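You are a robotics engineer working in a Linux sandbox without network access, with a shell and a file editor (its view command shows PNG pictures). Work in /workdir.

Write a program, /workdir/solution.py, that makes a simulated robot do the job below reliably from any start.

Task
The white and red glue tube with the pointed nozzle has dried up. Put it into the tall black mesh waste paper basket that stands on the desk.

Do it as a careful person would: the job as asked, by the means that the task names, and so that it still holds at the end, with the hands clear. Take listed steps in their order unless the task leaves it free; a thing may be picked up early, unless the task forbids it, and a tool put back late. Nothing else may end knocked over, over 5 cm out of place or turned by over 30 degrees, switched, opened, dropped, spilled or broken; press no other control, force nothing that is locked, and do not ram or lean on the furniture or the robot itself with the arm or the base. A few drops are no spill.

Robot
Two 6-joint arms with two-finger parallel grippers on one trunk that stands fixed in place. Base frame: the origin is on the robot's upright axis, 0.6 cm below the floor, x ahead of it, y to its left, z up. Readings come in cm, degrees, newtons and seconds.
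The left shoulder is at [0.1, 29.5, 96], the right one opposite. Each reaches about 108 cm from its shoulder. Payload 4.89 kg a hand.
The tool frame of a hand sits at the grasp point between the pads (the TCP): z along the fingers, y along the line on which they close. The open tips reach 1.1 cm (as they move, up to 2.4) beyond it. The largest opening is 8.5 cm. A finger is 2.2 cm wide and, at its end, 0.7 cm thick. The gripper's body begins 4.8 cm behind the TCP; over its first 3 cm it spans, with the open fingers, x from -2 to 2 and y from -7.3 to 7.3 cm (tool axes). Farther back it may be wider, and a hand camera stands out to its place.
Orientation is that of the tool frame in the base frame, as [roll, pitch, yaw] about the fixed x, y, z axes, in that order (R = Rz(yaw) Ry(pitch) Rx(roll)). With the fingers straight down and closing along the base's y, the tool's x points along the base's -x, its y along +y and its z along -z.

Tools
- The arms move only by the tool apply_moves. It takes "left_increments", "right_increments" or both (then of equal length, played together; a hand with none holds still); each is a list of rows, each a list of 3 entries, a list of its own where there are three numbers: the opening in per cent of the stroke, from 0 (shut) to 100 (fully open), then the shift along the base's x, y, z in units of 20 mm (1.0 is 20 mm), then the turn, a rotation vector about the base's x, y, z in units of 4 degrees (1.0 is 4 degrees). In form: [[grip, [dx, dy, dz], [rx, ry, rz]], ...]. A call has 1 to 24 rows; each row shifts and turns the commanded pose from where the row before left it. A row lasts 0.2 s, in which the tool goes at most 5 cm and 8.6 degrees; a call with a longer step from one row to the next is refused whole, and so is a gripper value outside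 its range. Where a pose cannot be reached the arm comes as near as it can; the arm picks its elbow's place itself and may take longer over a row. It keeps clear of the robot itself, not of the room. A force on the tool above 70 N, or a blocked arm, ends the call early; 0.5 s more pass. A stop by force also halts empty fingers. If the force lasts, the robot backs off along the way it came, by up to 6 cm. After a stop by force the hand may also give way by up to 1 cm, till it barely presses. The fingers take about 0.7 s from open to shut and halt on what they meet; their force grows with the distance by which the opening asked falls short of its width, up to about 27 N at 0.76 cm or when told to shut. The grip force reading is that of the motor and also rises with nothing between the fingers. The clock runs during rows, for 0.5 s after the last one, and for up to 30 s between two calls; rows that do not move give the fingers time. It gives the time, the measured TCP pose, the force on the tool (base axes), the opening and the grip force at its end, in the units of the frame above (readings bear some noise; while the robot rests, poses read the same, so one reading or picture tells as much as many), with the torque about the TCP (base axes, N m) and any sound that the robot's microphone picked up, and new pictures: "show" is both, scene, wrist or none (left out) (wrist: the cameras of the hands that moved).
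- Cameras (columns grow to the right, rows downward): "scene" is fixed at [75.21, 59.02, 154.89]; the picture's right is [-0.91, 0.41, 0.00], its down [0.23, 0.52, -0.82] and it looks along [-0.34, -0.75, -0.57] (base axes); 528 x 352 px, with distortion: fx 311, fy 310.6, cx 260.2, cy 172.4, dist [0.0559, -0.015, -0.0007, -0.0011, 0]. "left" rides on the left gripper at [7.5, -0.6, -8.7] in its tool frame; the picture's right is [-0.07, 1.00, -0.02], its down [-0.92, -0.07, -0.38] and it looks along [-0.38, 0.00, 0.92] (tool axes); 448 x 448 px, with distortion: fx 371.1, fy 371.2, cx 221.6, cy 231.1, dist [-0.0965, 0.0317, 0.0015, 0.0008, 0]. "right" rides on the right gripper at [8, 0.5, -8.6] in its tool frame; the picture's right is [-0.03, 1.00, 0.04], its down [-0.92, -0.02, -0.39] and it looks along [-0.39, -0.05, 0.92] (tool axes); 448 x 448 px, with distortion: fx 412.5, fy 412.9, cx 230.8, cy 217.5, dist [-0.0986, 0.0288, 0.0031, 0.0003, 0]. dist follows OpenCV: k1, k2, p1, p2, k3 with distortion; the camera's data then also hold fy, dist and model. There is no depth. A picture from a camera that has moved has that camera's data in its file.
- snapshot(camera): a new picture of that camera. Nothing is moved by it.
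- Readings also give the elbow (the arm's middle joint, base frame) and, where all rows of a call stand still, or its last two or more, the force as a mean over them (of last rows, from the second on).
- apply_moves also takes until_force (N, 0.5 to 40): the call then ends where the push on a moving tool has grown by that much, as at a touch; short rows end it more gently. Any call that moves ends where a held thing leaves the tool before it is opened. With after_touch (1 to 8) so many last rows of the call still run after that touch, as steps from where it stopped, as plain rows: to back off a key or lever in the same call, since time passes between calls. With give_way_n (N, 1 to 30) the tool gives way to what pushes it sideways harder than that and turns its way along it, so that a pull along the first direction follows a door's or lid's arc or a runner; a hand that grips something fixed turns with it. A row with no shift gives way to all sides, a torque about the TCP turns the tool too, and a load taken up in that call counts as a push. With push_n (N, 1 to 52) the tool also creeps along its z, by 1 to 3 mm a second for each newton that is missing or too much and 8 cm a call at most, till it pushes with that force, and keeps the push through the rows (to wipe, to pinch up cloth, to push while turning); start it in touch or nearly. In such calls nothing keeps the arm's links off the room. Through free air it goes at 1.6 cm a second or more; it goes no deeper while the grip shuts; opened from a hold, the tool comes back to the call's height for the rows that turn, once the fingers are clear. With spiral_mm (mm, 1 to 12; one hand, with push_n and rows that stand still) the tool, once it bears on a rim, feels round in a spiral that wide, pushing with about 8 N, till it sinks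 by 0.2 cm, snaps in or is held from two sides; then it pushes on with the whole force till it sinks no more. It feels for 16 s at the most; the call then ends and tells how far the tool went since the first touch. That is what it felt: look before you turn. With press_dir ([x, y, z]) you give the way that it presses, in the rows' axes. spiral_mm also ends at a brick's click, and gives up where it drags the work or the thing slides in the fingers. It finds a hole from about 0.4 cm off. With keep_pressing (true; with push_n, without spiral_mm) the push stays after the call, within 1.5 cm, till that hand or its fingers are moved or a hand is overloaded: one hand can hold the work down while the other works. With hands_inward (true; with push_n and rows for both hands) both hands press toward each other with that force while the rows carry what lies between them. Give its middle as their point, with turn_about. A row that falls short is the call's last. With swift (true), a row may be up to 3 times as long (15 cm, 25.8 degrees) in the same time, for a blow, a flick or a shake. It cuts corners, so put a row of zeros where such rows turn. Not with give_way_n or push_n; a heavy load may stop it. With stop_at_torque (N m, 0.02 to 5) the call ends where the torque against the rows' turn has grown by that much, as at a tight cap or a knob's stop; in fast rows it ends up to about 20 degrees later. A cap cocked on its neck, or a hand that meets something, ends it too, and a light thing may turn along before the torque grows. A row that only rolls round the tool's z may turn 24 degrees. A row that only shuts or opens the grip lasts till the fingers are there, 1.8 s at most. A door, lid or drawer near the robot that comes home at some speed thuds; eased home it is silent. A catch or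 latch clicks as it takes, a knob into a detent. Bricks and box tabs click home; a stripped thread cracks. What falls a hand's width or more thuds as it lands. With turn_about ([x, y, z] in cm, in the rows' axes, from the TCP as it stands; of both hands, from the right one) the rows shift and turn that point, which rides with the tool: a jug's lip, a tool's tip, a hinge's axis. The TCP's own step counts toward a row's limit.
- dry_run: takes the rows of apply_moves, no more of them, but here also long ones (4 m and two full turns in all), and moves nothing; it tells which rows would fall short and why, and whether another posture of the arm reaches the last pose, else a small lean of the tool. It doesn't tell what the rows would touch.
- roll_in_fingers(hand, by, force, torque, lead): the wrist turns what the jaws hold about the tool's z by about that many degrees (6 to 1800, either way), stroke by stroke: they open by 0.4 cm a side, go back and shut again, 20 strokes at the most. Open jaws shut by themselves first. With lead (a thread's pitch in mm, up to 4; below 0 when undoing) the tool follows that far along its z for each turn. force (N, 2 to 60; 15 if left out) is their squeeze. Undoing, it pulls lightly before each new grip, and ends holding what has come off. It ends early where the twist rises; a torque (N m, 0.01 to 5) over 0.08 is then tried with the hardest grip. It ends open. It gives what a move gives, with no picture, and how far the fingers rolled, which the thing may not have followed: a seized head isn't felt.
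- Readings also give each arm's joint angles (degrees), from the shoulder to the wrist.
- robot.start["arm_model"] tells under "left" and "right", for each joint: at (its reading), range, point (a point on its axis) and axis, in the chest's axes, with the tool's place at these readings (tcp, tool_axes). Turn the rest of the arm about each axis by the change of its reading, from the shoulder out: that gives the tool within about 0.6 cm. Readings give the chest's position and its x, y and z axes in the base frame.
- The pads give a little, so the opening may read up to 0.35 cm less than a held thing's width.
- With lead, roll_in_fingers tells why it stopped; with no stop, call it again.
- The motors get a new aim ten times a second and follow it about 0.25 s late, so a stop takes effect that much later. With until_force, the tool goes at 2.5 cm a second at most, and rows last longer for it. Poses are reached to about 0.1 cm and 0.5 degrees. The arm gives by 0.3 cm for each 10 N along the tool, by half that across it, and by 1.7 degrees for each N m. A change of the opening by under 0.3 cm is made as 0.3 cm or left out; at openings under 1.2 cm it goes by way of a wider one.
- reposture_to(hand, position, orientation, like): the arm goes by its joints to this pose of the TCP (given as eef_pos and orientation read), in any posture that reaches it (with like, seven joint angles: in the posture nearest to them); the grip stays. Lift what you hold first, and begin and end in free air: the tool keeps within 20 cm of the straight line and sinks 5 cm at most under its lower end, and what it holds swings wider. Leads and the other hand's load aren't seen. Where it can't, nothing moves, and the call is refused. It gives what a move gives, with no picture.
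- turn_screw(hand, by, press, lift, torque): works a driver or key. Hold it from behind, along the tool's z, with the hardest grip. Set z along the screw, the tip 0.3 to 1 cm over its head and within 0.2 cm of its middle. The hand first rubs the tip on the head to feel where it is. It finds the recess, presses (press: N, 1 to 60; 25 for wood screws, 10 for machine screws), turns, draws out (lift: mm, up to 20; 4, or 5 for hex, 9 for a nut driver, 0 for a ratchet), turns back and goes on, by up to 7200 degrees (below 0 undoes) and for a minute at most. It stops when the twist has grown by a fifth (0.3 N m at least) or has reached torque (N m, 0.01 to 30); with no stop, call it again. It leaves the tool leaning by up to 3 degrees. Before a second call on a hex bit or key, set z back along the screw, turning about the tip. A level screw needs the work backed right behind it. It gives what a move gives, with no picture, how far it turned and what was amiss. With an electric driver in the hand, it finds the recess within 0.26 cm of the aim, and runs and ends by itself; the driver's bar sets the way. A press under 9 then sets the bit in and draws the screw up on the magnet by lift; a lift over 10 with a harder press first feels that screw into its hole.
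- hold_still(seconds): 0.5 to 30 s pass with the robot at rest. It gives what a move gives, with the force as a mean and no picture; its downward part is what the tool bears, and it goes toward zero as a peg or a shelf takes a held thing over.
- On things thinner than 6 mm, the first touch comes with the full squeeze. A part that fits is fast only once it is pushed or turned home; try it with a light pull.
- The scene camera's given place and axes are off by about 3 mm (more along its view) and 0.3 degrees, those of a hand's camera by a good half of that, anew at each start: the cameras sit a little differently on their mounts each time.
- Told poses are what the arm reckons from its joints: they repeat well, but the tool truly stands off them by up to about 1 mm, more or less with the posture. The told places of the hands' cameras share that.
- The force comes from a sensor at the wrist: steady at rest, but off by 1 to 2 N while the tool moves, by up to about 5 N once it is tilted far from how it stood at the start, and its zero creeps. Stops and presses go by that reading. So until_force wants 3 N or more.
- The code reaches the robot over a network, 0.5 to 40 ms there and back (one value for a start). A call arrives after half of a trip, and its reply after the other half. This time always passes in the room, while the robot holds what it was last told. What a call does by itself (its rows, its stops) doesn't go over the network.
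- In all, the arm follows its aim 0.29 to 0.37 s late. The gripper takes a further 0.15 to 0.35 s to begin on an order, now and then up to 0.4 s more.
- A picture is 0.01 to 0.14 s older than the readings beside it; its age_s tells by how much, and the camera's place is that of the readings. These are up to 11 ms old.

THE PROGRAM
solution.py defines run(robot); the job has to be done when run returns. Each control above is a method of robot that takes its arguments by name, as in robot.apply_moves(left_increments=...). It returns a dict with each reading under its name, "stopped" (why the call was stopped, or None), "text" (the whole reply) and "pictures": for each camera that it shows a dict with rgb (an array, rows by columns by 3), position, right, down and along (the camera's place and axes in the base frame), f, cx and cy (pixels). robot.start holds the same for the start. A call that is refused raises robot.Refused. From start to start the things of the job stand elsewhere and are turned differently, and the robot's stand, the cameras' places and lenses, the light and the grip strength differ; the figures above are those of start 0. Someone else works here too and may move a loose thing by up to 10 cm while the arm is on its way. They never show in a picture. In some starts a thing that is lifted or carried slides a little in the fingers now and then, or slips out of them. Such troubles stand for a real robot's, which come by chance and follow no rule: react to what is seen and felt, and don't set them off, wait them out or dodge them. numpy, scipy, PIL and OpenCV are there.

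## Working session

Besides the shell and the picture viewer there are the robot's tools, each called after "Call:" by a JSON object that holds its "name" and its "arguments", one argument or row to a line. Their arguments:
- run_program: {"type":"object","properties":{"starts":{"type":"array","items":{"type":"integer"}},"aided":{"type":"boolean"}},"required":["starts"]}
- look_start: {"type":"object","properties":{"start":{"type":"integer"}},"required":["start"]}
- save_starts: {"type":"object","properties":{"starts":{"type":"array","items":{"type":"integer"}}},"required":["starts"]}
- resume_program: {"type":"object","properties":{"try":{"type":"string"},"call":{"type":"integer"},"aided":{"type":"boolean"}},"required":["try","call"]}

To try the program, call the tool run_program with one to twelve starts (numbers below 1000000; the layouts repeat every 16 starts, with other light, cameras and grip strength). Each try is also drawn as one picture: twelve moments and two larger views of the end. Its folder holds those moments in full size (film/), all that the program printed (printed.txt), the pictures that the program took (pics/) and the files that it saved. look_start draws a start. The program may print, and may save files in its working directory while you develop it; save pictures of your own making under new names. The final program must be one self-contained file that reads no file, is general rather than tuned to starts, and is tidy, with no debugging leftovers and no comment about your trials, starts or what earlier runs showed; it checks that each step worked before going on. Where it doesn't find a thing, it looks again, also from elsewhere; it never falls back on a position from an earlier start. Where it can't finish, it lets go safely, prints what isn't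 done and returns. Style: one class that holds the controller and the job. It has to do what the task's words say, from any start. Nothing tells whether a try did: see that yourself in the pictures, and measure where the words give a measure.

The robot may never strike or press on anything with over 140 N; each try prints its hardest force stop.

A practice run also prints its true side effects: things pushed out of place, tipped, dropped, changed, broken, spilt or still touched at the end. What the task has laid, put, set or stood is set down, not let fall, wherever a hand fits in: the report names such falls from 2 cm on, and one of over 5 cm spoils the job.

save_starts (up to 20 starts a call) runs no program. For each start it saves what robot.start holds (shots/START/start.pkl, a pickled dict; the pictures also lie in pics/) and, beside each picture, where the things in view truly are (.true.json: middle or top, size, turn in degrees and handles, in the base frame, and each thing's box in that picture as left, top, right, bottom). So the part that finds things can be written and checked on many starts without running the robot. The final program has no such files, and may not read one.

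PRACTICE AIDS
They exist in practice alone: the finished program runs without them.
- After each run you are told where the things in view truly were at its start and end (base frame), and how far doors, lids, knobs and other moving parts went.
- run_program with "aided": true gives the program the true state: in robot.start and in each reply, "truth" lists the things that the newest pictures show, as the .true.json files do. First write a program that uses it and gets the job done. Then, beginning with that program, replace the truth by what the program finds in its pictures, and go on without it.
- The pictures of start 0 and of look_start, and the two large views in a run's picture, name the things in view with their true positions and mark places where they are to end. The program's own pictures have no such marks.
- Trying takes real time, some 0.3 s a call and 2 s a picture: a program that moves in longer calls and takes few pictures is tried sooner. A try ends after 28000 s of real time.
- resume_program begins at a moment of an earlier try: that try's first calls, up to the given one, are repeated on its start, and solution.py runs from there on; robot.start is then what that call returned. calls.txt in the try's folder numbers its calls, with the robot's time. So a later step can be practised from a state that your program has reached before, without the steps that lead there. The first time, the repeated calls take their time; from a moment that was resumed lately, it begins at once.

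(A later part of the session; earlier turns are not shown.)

View /workdir/dev/m0.png

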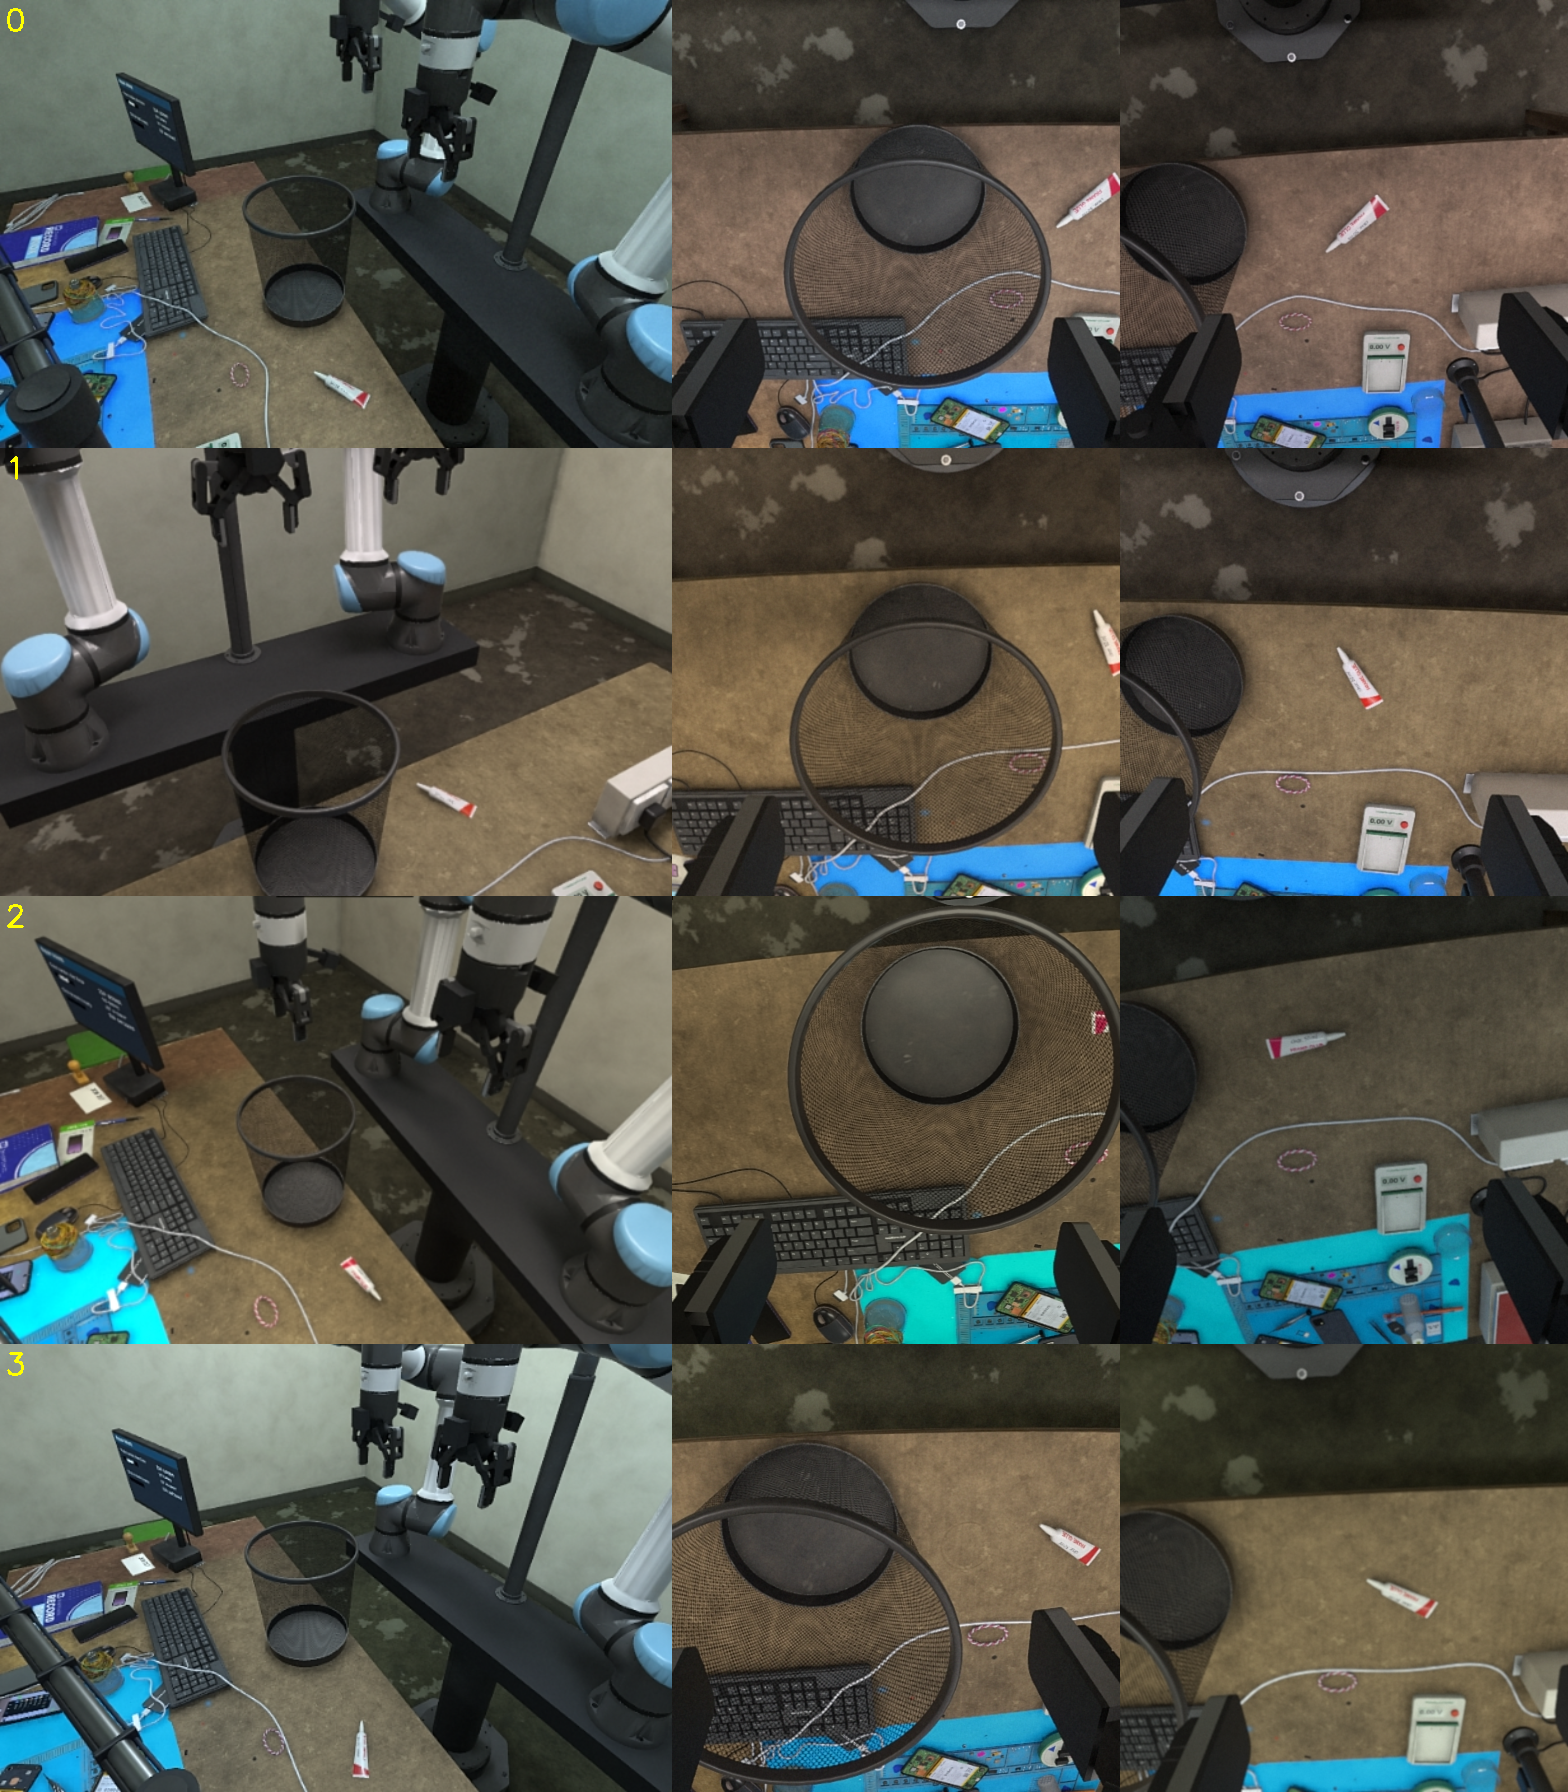

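View /workdir/dev/m1.png

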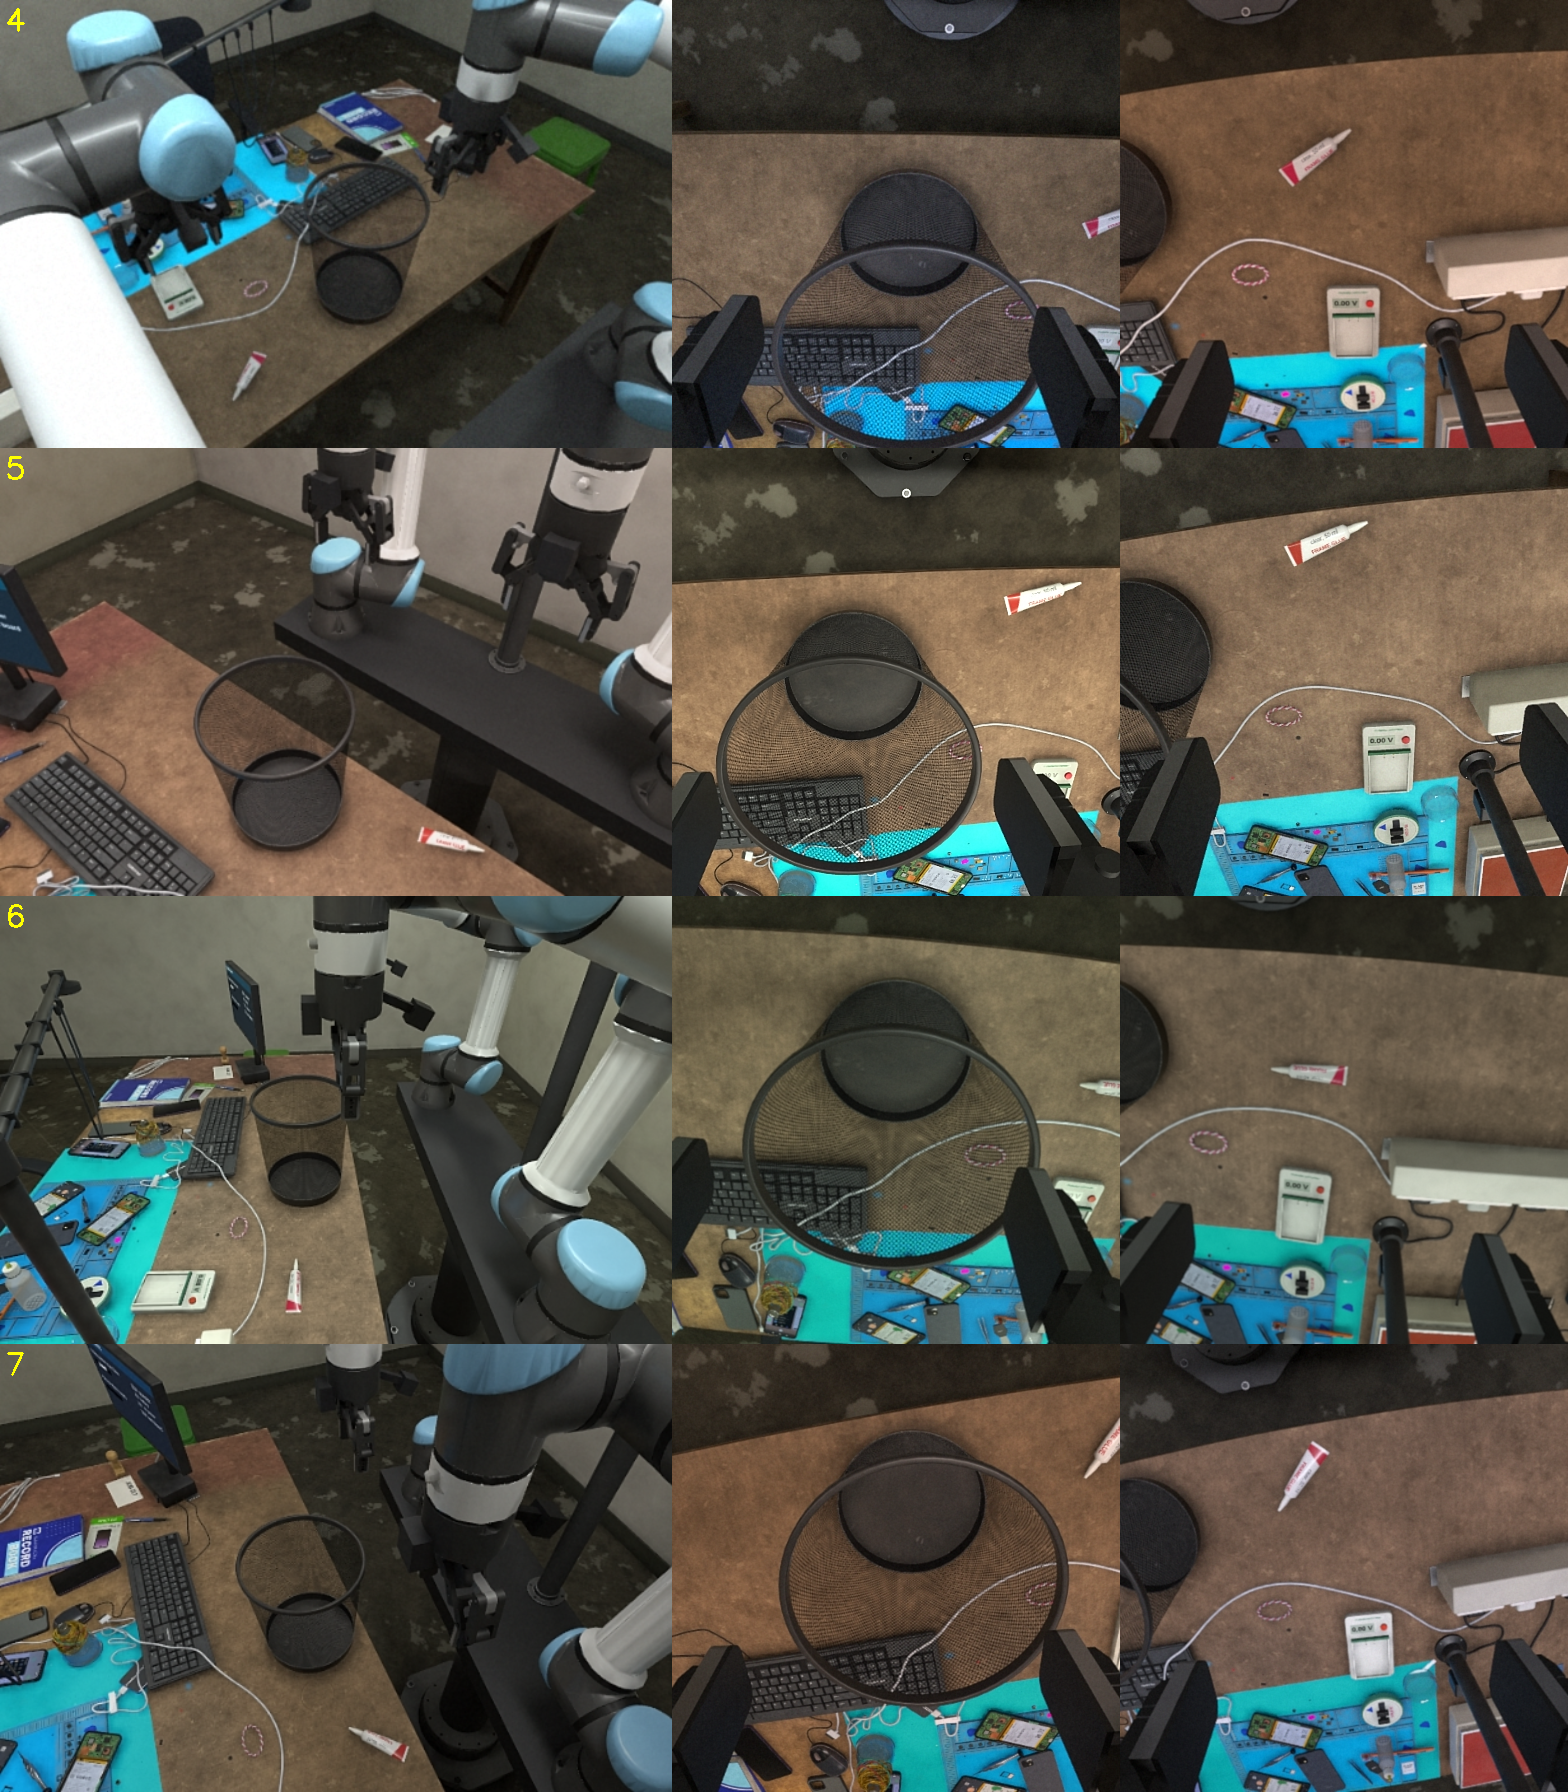

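View /workdir/dev/m2.png

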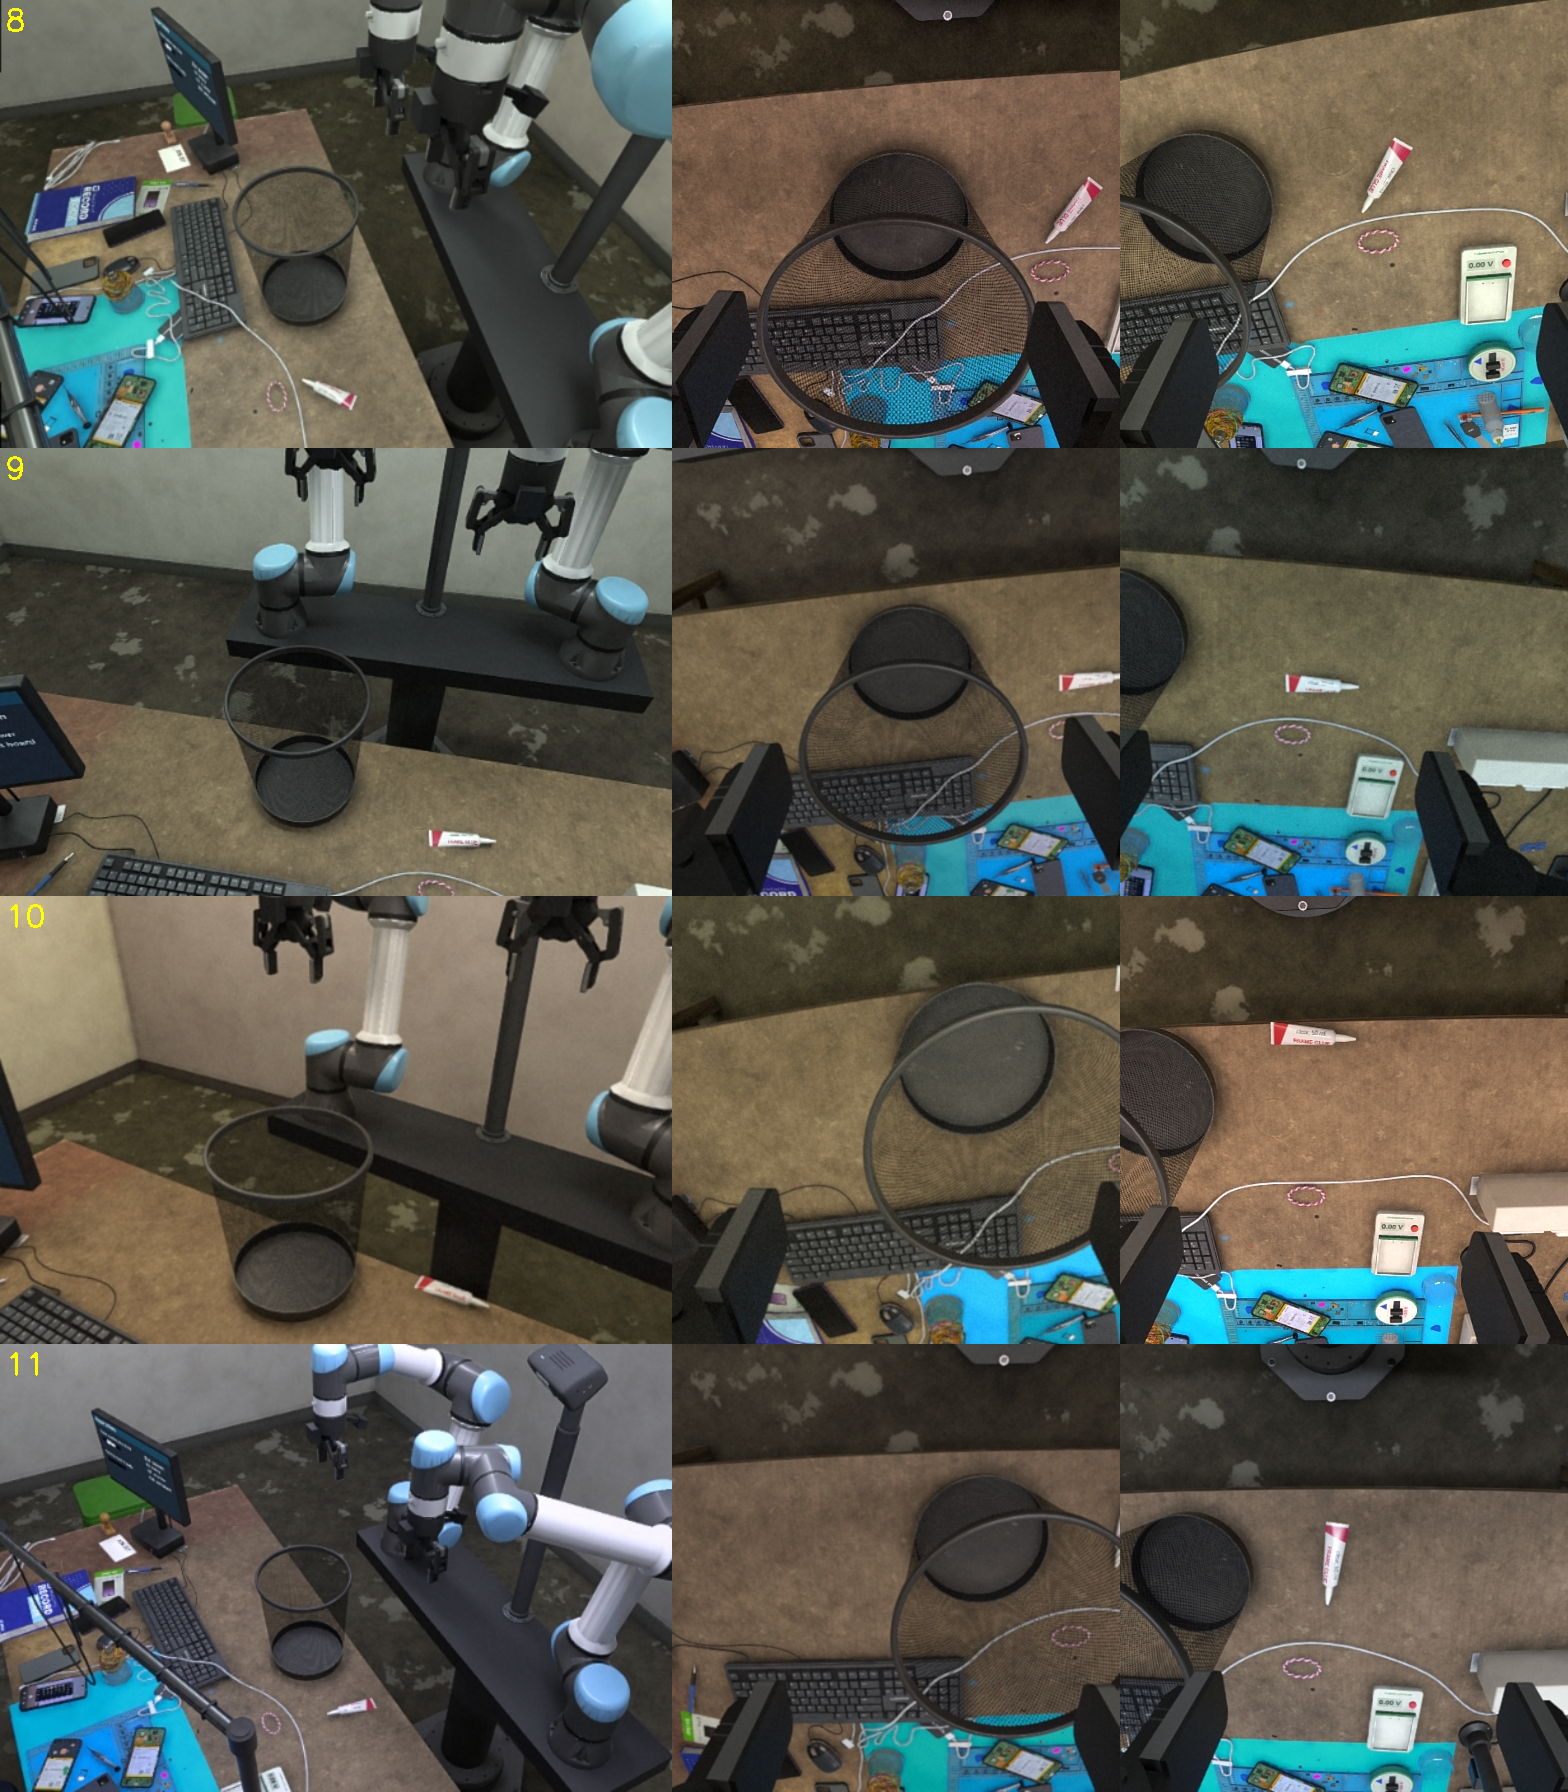

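View /workdir/dev/m3.png

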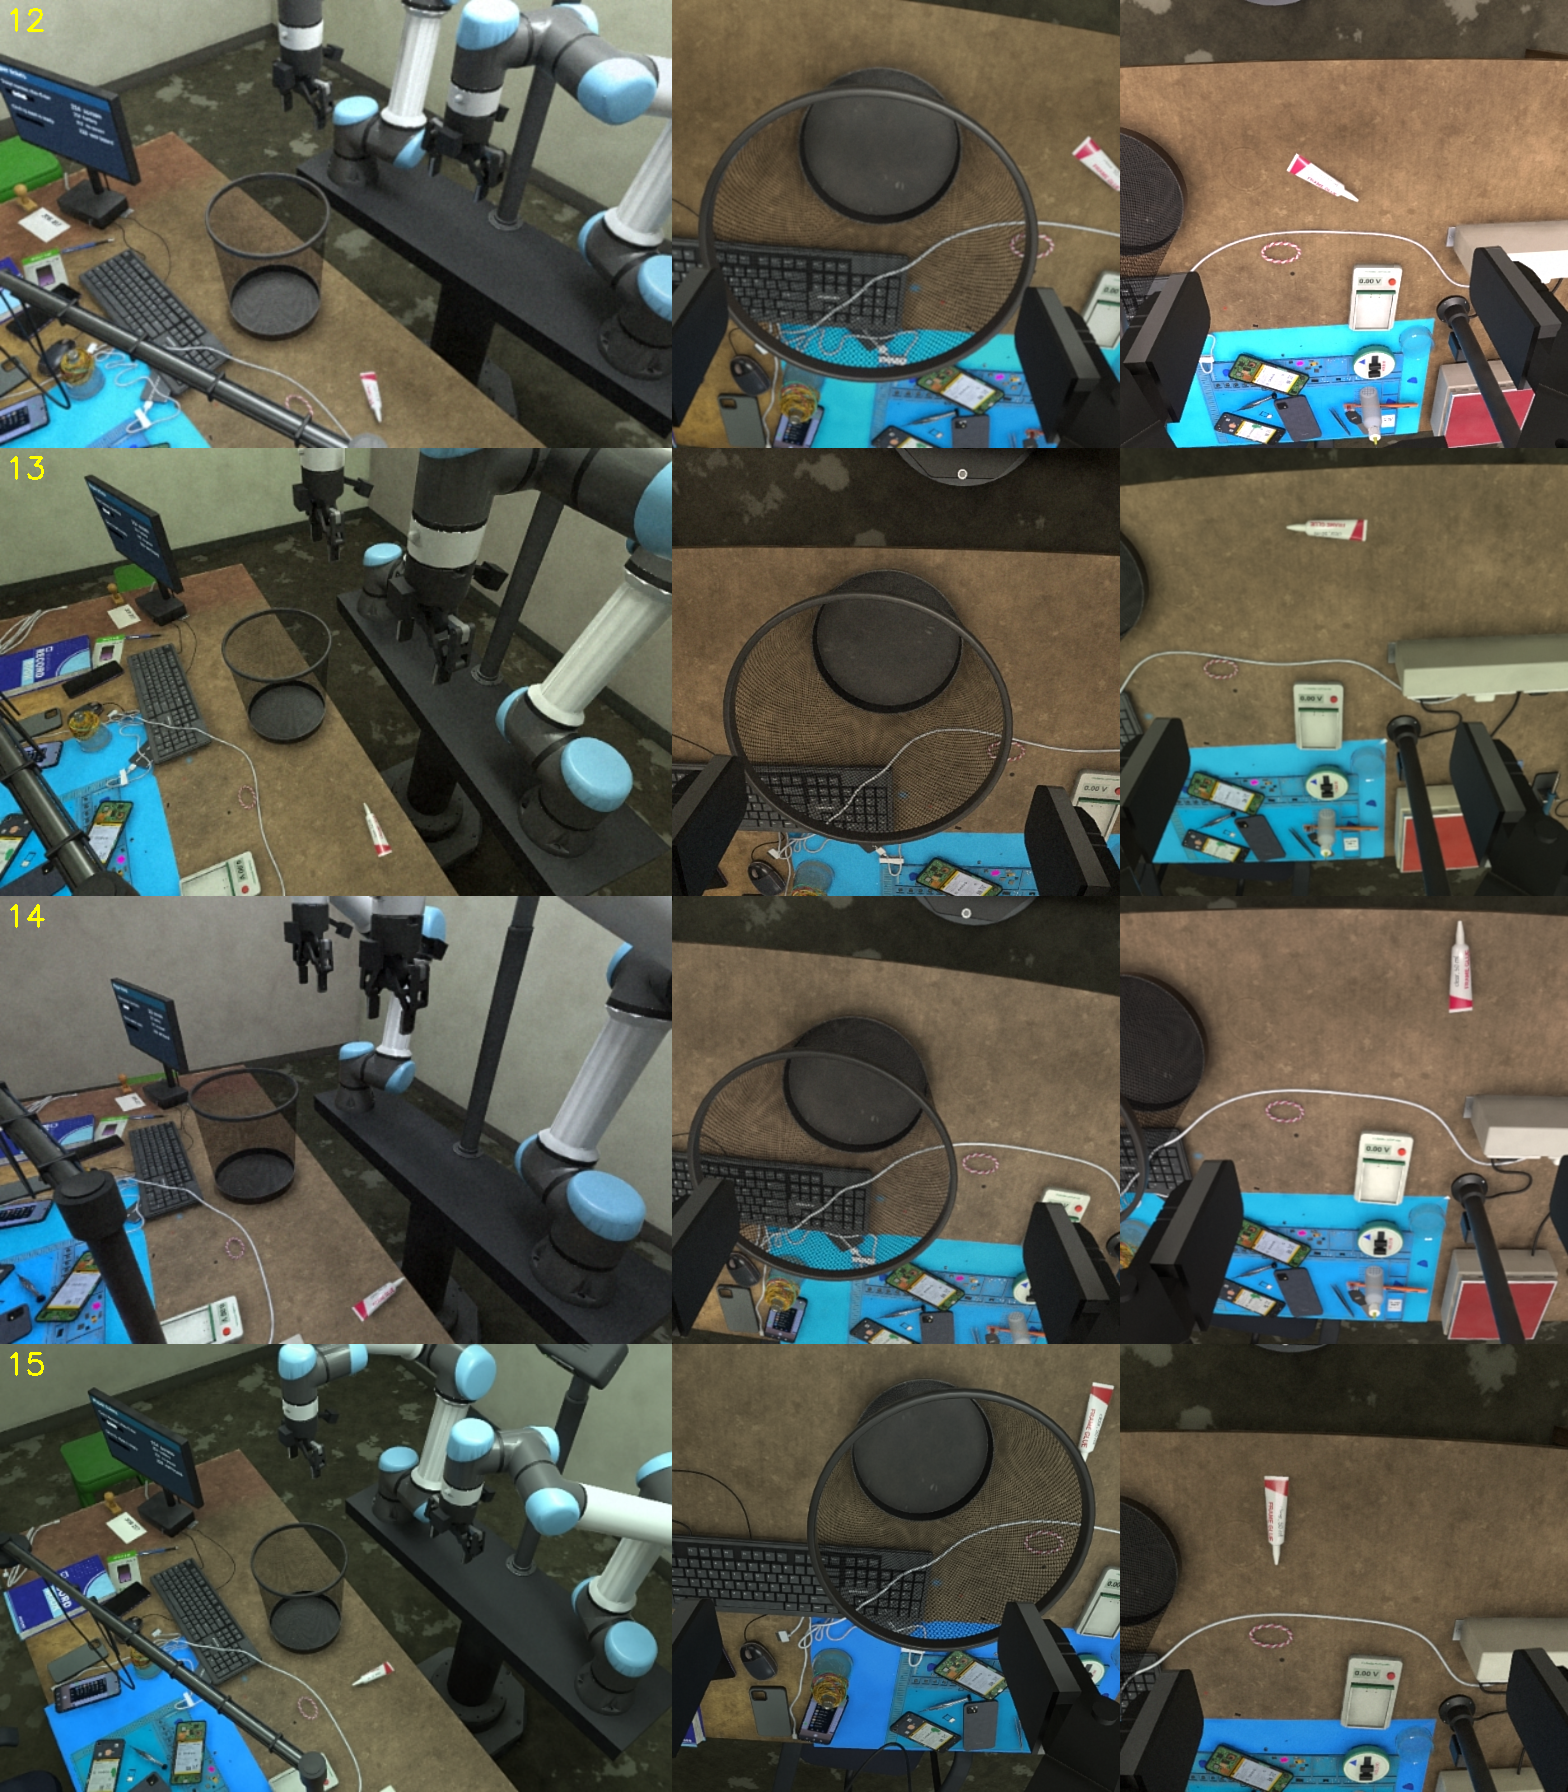

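```bash
cd /workdir; cat > solution.py <<'E'
import numpy as np
from scipy.spatial.transform import Rotation as Rot
class C:
    def __init__(s,robot):
        s.r=robot; s.st=robot.start; s.grip={'left':100,'right':100}
    def pose(s,h):
        return np.array(s.st[h+'_eef_pos']),Rot.from_euler('xyz',s.st[h+'_orientation'],degrees=True).as_matrix()
    def go(s,h,p=None,R=None,grip=None,step=4,**kw):
        p0,R0=s.pose(h)
        p=p0 if p is None else np.array(p,float); R=R0 if R is None else R
        if grip is not None: s.grip[h]=grip
        rv=Rot.from_matrix(R@R0.T).as_rotvec(degrees=True)
        n=max(1,int(np.ceil(max(np.linalg.norm(p-p0)/step,np.linalg.norm(rv)/8))))
        rows=[[s.grip[h],list((p-p0)/n/2),list(rv/n/4)]]*n
        while rows:
            k=dict(kw)
            if len(rows)>24: k.pop('show',None)
            s.st=s.r.apply_moves(**{h+'_increments':rows[:24]},**k); rows=rows[24:]
            if s.st['stopped']: break
        print('GO',h,np.round(p,2),'->',s.st['t'],s.st[h+'_eef_pos'],s.st[h+'_orientation'],s.st[h+'_wrist_force'],s.st[h+'_finger_gap'],s.st[h+'_finger_force'],s.st[h+'_joint angles'],s.st['stopped'])
        return s.st
def down(xdir,tilt=0):
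    d=np.array([np.cos(np.radians(xdir)),np.sin(np.radians(xdir)),0]); t=np.radians(tilt)
    z=d*np.sin(t)+np.array([0,0,-np.cos(t)]); x=d*np.cos(t)+np.array([0,0,np.sin(t)])
    return np.column_stack([x,np.cross(z,x),z])
def run(robot):
    c=C(robot)
    print(robot.start['truth'])
    T={t['name']:t for t in (robot.start['truth']['things'] if isinstance(robot.start['truth'],dict) else robot.start['truth'])}
    tube=T['glue tube']; b=T['waste paper basket']
    # side views of the left hand from the right camera
    c.go('right',[38,-25,130],down(180))
    z=np.array([0,1,0.45]); z/=np.linalg.norm(z); x=np.array([0,-z[2],z[1]])
    print(robot.dry_run(right_increments=[[100,[0,0,0],list(Rot.from_matrix(down(90,100)@down(180).T).as_rotvec(degrees=True)/4)]])['text'])
    c.go('left',[42,15,118],down(180))
    c.go('right',[42,-22,128],down(90,0))
    c.go('right',[42,-20,128],down(90,100),show='both')
    print(c.st['text'])
    c.go('left',None,down(90),show='both')
    c.go('left',None,down(90),grip=30); c.go('left',show='both')
    c.go('left',None,down(180),show='both')
    c.go('right',[42,-22,128],down(90,0))
    c.go('right',[35,-50,130],down(180))
    p=np.array(tube['centre']); a=tube['yaw']+90
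    a=(a-90)%180+90
    desk=b['foot_top_z'][0]
    c.go('left',p+[0,0,15],down(a),grip=65,show='wrist')
    c.go('left',[p[0],p[1],desk+4],show='wrist')
    c.go('left',[p[0],p[1],desk+0.5],step=.3,until_force=4)
    print(c.st['text'])
    c.go('left',c.pose('left')[0]+[0,0,.7])
    c.go('left',grip=0,show='both')
    print(c.st['text'])
    c.go('left',[p[0],p[1],b['foot_top_z'][1]+6],show='both')
    c.go('left',b['centre'][:2]+[b['foot_top_z'][1]+6],down(180),show='both')
    c.go('left',[b['centre'][0]+2,b['centre'][1],b['foot_top_z'][1]-18],until_force=5,show='both')
    c.go('left',grip=50,show='both')
    print(c.st['text'])
    c.go('left',[b['centre'][0]+2,b['centre'][1],b['foot_top_z'][1]+10],show='both')
E
```

```text
(no output)
```

Call:
{"name": "run_program", "arguments": {
  "starts": [0],
  "aided": true
}}

```text
start 0: the program ran to its end; ended at 51 s after 21 calls; force stops 0; side effects: none; picture: runs/002_start0/film.png
truly, at the start (base frame, cm): glue tube middle [52.8, 14.1, 77.3], turned -143.0 degrees; waste paper basket middle [49.9, -14.2, 92.0], turned -31.0 degrees
truly, at the end (base frame, cm): glue tube middle [51.6, -15.2, 77.8], turned -100.0 degrees; waste paper basket middle [49.9, -14.2, 92.0], turned -31.0 degrees
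truly, parts that move: pad minus key slides from 0 (shut) to 2 (open) mm: -0 at the start, -0 to -0 on the way, -0 at the end; pad plus key slides from 0 (shut) to 2 (open) mm: -0 at the start, -0 to -0 on the way, -0 at the end; pad 9 key slides from 0 (shut) to 2 (open) mm: -0 at the start, -0 to -0 on the way, -0 at the end; red test button slides from 0 (shut) to 2 (open) mm: -0 at the start, -0 to -0 on the way, -0 at the end; Pause key slides from 0 (shut) to 2 (open) mm: -0 at the start, -0 to -0 on the way, -0 at the end; pad slash key slides from 0 (shut) to 2 (open) mm: -0 at the start, -0 to -0 on the way, -0 at the end; Num key slides from 0 (shut) to 2 (open) mm: -0 at the start, -0 to -0 on the way, -0 at the end; PgUp key slides from 0 (shut) to 2 (open) mm: -0 at the start, -0 to -0 on the way, -0 at the end
6.5, 25.8, 0.0, 116.0, 141.9, 89.9, -36.3] None
t: 32.5
left_eef_pos: [52.75, 14.12, 79.28]
left_orientation: [-180.0, 0.1, 127.2]
left_wrist_force: [-0.1, -0.1, 0.5]
left_mean force: [-0.08, 0.03, 0.25]
left_ft_torque: [0.02, -0.02, -0.03]
left_finger_gap: 2.37
left_finger_force: 26.9
left_joint angles: [16.5, 25.8, 0.0, 116.0, 141.9, 89.9, -36.3]
left_elbow: [23.48, 36.11, 134.3]
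right_eef_pos: [34.97, -49.97, 130.0]
right_orientation: [179.9, 0.1, 180.0]
right_wrist_force: [0.4, 0.5, 0.2]
right_mean force: [0.35, 0.4, 0.45]
right_ft_torque: [-0.07, 0.06, -0.01]
right_finger_gap: 8.53
right_finger_force: 0.1
right_joint angles: [-42.0, -23.9, 0.0, 84.3, 60.4, 89.8, -42.1]
right_elbow: [-6.29, -29.89, 134.91]
left joints allow a turn about the tool's z of: [130.0, -210.0]
chest position: [0.02, -0.0, 96.0]
chest axes: [[1.0, 0.0, 0.0], [0.0, 1.0, 0.0], [0.0, 0.0, 1.0]]
GO left [ 52.8  14.1 113.4] -> 35.0 [52.81, 14.07, 113.32] [-180.0, 0.1, 127.2] [-0.3, 0.5, -0.6] 2.37 26.4 [16.5, 4.9, 0.0, 86.3, 91.2, 89.9, -36.3] None
GO left [ 49.9 -14.2 113.4] -> 37.3 [49.95, -14.2, 113.48] [179.8, 0.0, 180.0] [0.0, 0.1, -0.7] 2.37 27.0 [41.2, 30.0, 0.0, 52.8, 82.6, 90.1, 41.2] None
GO left [ 51.9 -14.2  89.4] -> 47.7 [51.95, -14.14, 89.33] [179.8, 0.0, 180.0] [-0.1, 0.1, -0.5] 2.37 27.3 [40.1, 37.2, 0.0, 77.3, 114.4, 90.1, 40.1] None
GO left [ 51.95 -14.14  89.33] -> 49.0 [51.95, -14.14, 89.33] [179.8, 0.0, 180.0] [0.0, -0.1, 0.3] 4.24 0.1 [40.1, 37.2, 0.0, 77.3, 114.4, 90.1, 40.1] None
t: 49.0
left_eef_pos: [51.95, -14.14, 89.33]
left_orientation: [179.8, 0.0, 180.0]
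left_wrist_force: [0.0, -0.1, 0.3]
left_mean force: [-0.22, -0.14, 0.06]
left_ft_torque: [0.02, -0.01, 0.01]
left_finger_gap: 4.24
left_finger_force: 0.1
left_joint angles: [40.1, 37.2, 0.0, 77.3, 114.4, 90.1, 40.1]
left_elbow: [25.18, 24.89, 129.8]
right_eef_pos: [34.97, -49.97, 130.0]
right_orientation: [179.9, 0.1, 180.0]
right_wrist_force: [0.7, 0.6, 0.5]
right_mean force: [0.53, 0.39, 0.46]
right_ft_torque: [-0.09, 0.08, -0.01]
right_finger_gap: 8.53
right_finger_force: 0.1
right_joint angles: [-42.0, -23.9, 0.0, 84.3, 60.4, 89.8, -42.1]
right_elbow: [-6.31, -29.91, 134.92]
left joints allow a turn about the tool's z of: [210.0, -130.0]
chest position: [0.02, -0.0, 96.0]
chest axes: [[1.0, 0.0, 0.0], [0.0, 1.0, 0.0], [0.0, 0.0, 1.0]]
heard: thud
GO left [ 51.9 -14.2 117.4] -> 51.4 [51.86, -14.22, 117.41] [179.8, 0.0, 180.0] [-0.1, 0.3, -0.6] 4.24 0.1 [40.2, 33.6, 0.0, 41.2, 74.7, 90.1, 40.2] None
```

View /workdir/runs/002_start0/film.png

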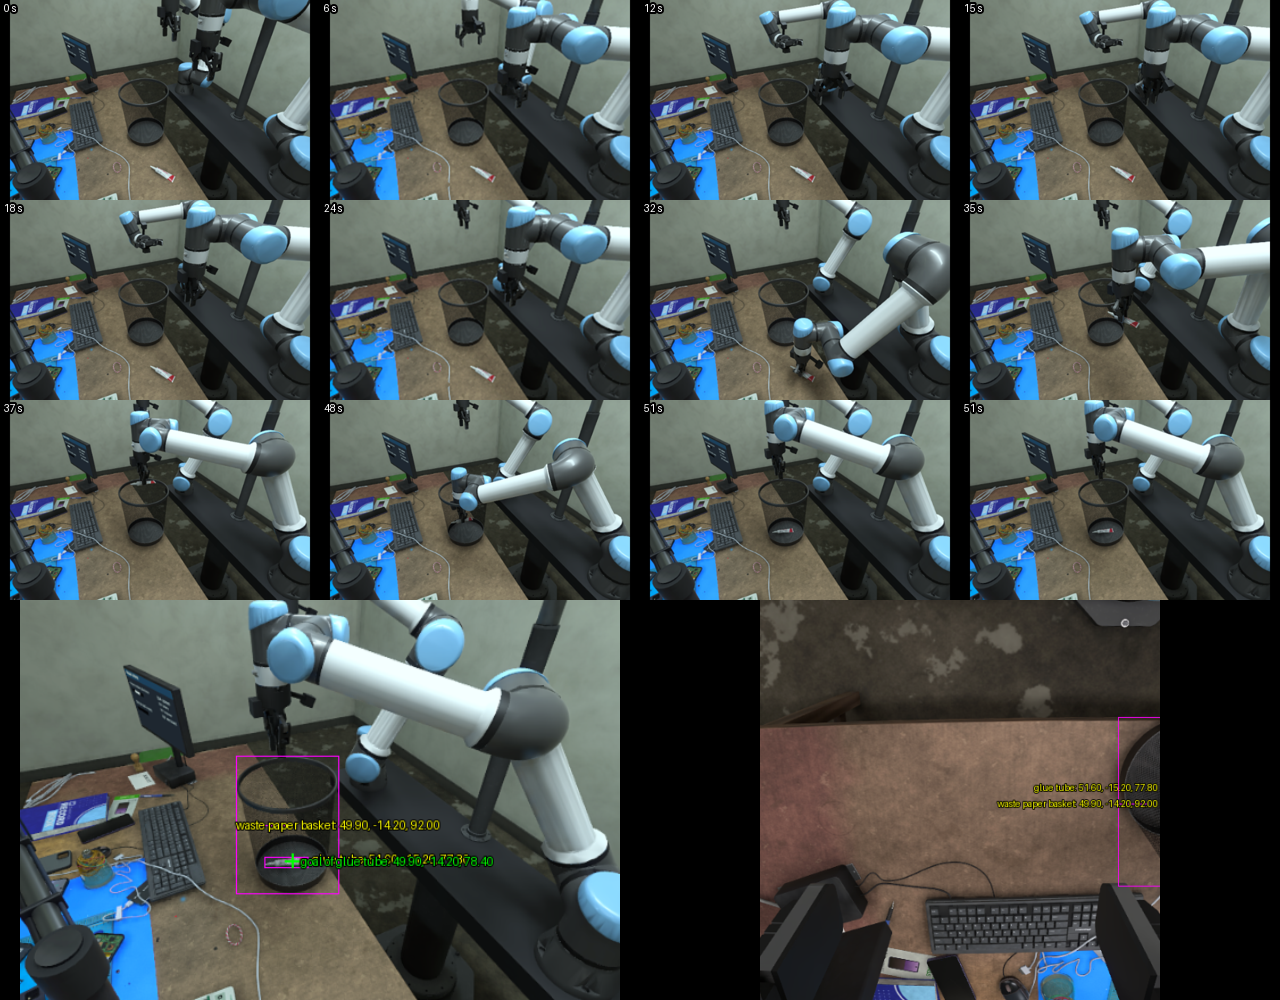

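```bash
cd /workdir; ls runs runs/002_start0 runs/002_start0/*/; grep -E "^GO|^\[|short|reach" runs/002_start0/printed.txt | cut -c1-400; cat runs/002_start0/calls.txt | cut -c1-200
```

```text
runs:
002_start0

runs/002_start0:
calls.txt
film
film.png
pics
printed.txt
solution.py

runs/002_start0/film/:
00_0s.png
01_6s.png
02_12s.png
03_15s.png
04_18s.png
05_24s.png
06_32s.png
07_35s.png
08_37s.png
09_48s.png
10_51s.png
11_51s.png

runs/002_start0/pics/:
000_left.json
000_left.png
000_right.json
000_right.png
000_scene.json
000_scene.png
006_right.json
006_right.png
006_scene.json
006_scene.png
007_left.json
007_left.png
007_scene.json
007_scene.png
009_left.json
009_left.png
009_scene.json
009_scene.png
010_left.json
010_left.png
010_scene.json
010_scene.png
014_left.json
014_left.png
015_left.json
015_left.png
019_left.json
019_left.png
019_scene.json
019_scene.png
020_left.json
020_left.png
020_scene.json
020_scene.png
021_left.json
021_left.png
021_scene.json
021_scene.png
022_left.json
022_left.png
022_scene.json
022_scene.png
023_left.json
023_left.png
023_scene.json
023_scene.png
024_left.json
024_left.png
024_scene.json
024_scene.png
[{'name': 'glue tube', 'centre': [52.8, 14.1, 77.3], 'size': [3.3, 12.8, 2.2], 'yaw': -143.0, 'tilt': 7, 'foot_top_z': [75.5, 79.2]}, {'name': 'waste paper basket', 'centre': [49.9, -14.2, 92.0], 'size': [25.9, 25.9, 30.8], 'yaw': -31.0, 'tilt': 0, 'foot_top_z': [76.6, 107.4]}]
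GO right [ 38. -25. 130.] -> 1.3 [38.01, -24.98, 130.02] [179.7, 0.0, 180.0] [0.2, 0.3, 0.4] 8.53 0.0 [6.1, -15.8, 0.0, 79.5, 63.8, 89.7, 6.1] None
every row is in reach
GO left [ 42.  15. 118.] -> 2.7 [42.02, 15.08, 118.03] [-180.0, -0.2, 180.0] [-0.1, 0.0, 0.0] 8.53 0.1 [19.4, -8.1, 0.0, 92.0, 83.7, 89.9, 19.4] None
GO right [ 42. -22. 128.] -> 5.8 [42.08, -21.97, 128.05] [-179.6, 0.1, 90.1] [-0.1, 0.2, 0.2] 8.53 0.1 [10.1, -9.8, 0.0, 78.2, 68.0, 90.1, 100.1] None
GO right [ 42. -20. 128.] -> 9.1 [42.0, -20.06, 128.05] [0.3, -79.9, -90.7] [2.1, 2.0, 6.9] 8.53 0.1 [-24.9, -2.2, 0.0, 100.2, -15.1, 26.4, -21.0] None
GO left [ 41.95  15.04 117.97] -> 12.2 [42.02, 15.02, 118.0] [-179.9, 0.0, 89.9] [0.0, 0.1, 0.2] 8.53 0.1 [19.5, -8.1, 0.0, 92.0, 83.8, 89.9, -70.7] None
GO left [ 42.02  15.02 118.  ] -> 13.8 [42.03, 15.02, 118.01] [-179.9, 0.0, 89.9] [-0.1, 0.1, 0.4] 2.56 0.1 [19.5, -8.1, 0.0, 92.0, 83.8, 89.9, -70.6] None
GO left [ 42.03  15.02 118.01] -> 14.7 [42.02, 15.02, 118.01] [-179.9, 0.0, 89.9] [-0.3, 0.0, 0.0] 2.56 0.0 [19.5, -8.1, 0.0, 92.0, 83.8, 89.9, -70.6] None
GO left [ 42.02  15.02 118.01] -> 17.8 [42.02, 15.02, 118.02] [179.7, -0.1, -179.9] [0.1, -0.2, 0.1] 2.56 0.0 [19.7, -8.0, 0.0, 91.9, 83.7, 90.3, 19.8] None
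GO right [ 42. -22. 128.] -> 21.1 [41.98, -22.02, 128.04] [179.9, -0.2, 89.9] [-0.5, 0.3, 0.3] 8.53 0.2 [10.0, -10.3, 0.0, 78.8, 68.6, 89.9, 100.0] None
GO right [ 35. -50. 130.] -> 24.3 [34.96, -49.97, 129.99] [179.6, 0.2, 179.9] [0.4, -0.1, 0.0] 8.53 0.0 [-42.3, -23.9, 0.0, 84.3, 60.3, 89.6, -42.2] None
GO left [52.8 14.1 92.3] -> 26.4 [52.73, 14.11, 92.33] [-180.0, 0.0, 127.2] [-0.2, -0.2, -0.2] 5.56 0.0 [16.5, 13.0, 0.0, 109.2, 122.2, 90.0, -36.3] None
GO left [52.8 14.1 80.6] -> 27.7 [52.88, 14.09, 80.56] [-180.0, 0.1, 127.2] [0.0, 0.3, 0.2] 5.56 0.0 [16.5, 24.4, 0.0, 115.4, 139.9, 89.9, -36.3] None
GO left [52.8 14.1 77.1] -> 30.1 [52.75, 14.14, 78.56] [-180.0, 0.1, 127.2] [0.1, 0.2, 0.8] 5.56 0.3 [16.5, 26.6, 0.0, 116.2, 142.9, 89.9, -36.3] stopped in row 9 (left hand): the force on the tool changed by as much as was asked; the commanded pose now lies on the row's line, as far along as the tool got
GO left [52.75 14.14 79.26] -> 31.0 [52.75, 14.12, 79.25] [-180.0, 0.1, 127.2] [-0.3, -0.2, -0.1] 5.56 0.1 [16.5, 25.8, 0.0, 116.0, 141.9, 89.9, -36.3] None
GO left [52.75 14.12 79.25] -> 32.5 [52.75, 14.12, 79.28] [-180.0, 0.1, 127.2] [-0.1, -0.1, 0.5] 2.37 26.9 [16.5, 25.8, 0.0, 116.0, 141.9, 89.9, -36.3] None
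GO left [ 52.8  14.1 113.4] -> 35.0 [52.81, 14.07, 113.32] [-180.0, 0.1, 127.2] [-0.3, 0.5, -0.6] 2.37 26.4 [16.5, 4.9, 0.0, 86.3, 91.2, 89.9, -36.3] None
GO left [ 49.9 -14.2 113.4] -> 37.3 [49.95, -14.2, 113.48] [179.8, 0.0, 180.0] [0.0, 0.1, -0.7] 2.37 27.0 [41.2, 30.0, 0.0, 52.8, 82.6, 90.1, 41.2] None
GO left [ 51.9 -14.2  89.4] -> 47.7 [51.95, -14.14, 89.33] [179.8, 0.0, 180.0] [-0.1, 0.1, -0.5] 2.37 27.3 [40.1, 37.2, 0.0, 77.3, 114.4, 90.1, 40.1] None
GO left [ 51.95 -14.14  89.33] -> 49.0 [51.95, -14.14, 89.33] [179.8, 0.0, 180.0] [0.0, -0.1, 0.3] 4.24 0.1 [40.1, 37.2, 0.0, 77.3, 114.4, 90.1, 40.1] None
GO left [ 51.9 -14.2 117.4] -> 51.4 [51.86, -14.22, 117.41] [179.8, 0.0, 180.0] [-0.1, 0.3, -0.6] 4.24 0.1 [40.2, 33.6, 0.0, 41.2, 74.7, 90.1, 40.2] None
1 1.3 s apply_moves
2 1.4 s dry_run
3 2.7 s apply_moves
4 5.8 s apply_moves
5 9.1 s apply_moves
6 12.2 s apply_moves
7 13.8 s apply_moves
8 14.7 s apply_moves
9 17.8 s apply_moves
10 21.1 s apply_moves
11 24.3 s apply_moves
12 26.4 s apply_moves
13 27.7 s apply_moves
14 30.1 s apply_moves
15 31.0 s apply_moves
16 32.5 s apply_moves
17 35.0 s apply_moves
18 37.3 s apply_moves
19 47.7 s apply_moves
20 49.0 s apply_moves
21 51.4 s apply_moves
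```

```bash
cd /workdir; cat > dev/tile.py <<'E'
import sys,cv2,numpy as np
out=sys.argv[1]; cols=int(sys.argv[2]); h=int(sys.argv[3]); ims=[]
for f in sys.argv[4:]:
    im=cv2.imread(f); im=cv2.resize(im,(int(im.shape[1]*h/im.shape[0]),h),interpolation=cv2.INTER_CUBIC if h>im.shape[0] else cv2.INTER_AREA)
    cv2.putText(im,'/'.join(f.split('/')[-3::2])[:-4],(4,14),0,.45,(0,255,255),1); ims.append(im)
rows=[np.hstack(ims[i:i+cols]) for i in range(0,len(ims),cols)]
w=max(r.shape[1] for r in rows)
cv2.imwrite(out,np.vstack([np.pad(r,((0,0),(0,w-r.shape[1]),(0,0))) for r in rows]))
E
P=runs/002_start0/pics; python3 dev/tile.py dev/a.png 3 448 $P/006_right.png $P/014_left.png $P/015_left.png $P/019_left.png $P/021_left.png $P/022_left.png $P/023_left.png $P/024_left.png; cat $P/006_right.json
```

```text
{"position": [42.47, -29.9, 134.29], "right": [0.9991, 0.0345, -0.0242], "down": [-0.0159, -0.2201, -0.9754], "along": [-0.039, 0.9748, -0.2194], "f": 412.5, "cx": 230.8, "cy": 217.5, "fy": 412.9, "dist": [-0.0986, 0.0288, 0.0031, 0.0003, 0], "model": "radial", "age_s": 0.036}
```

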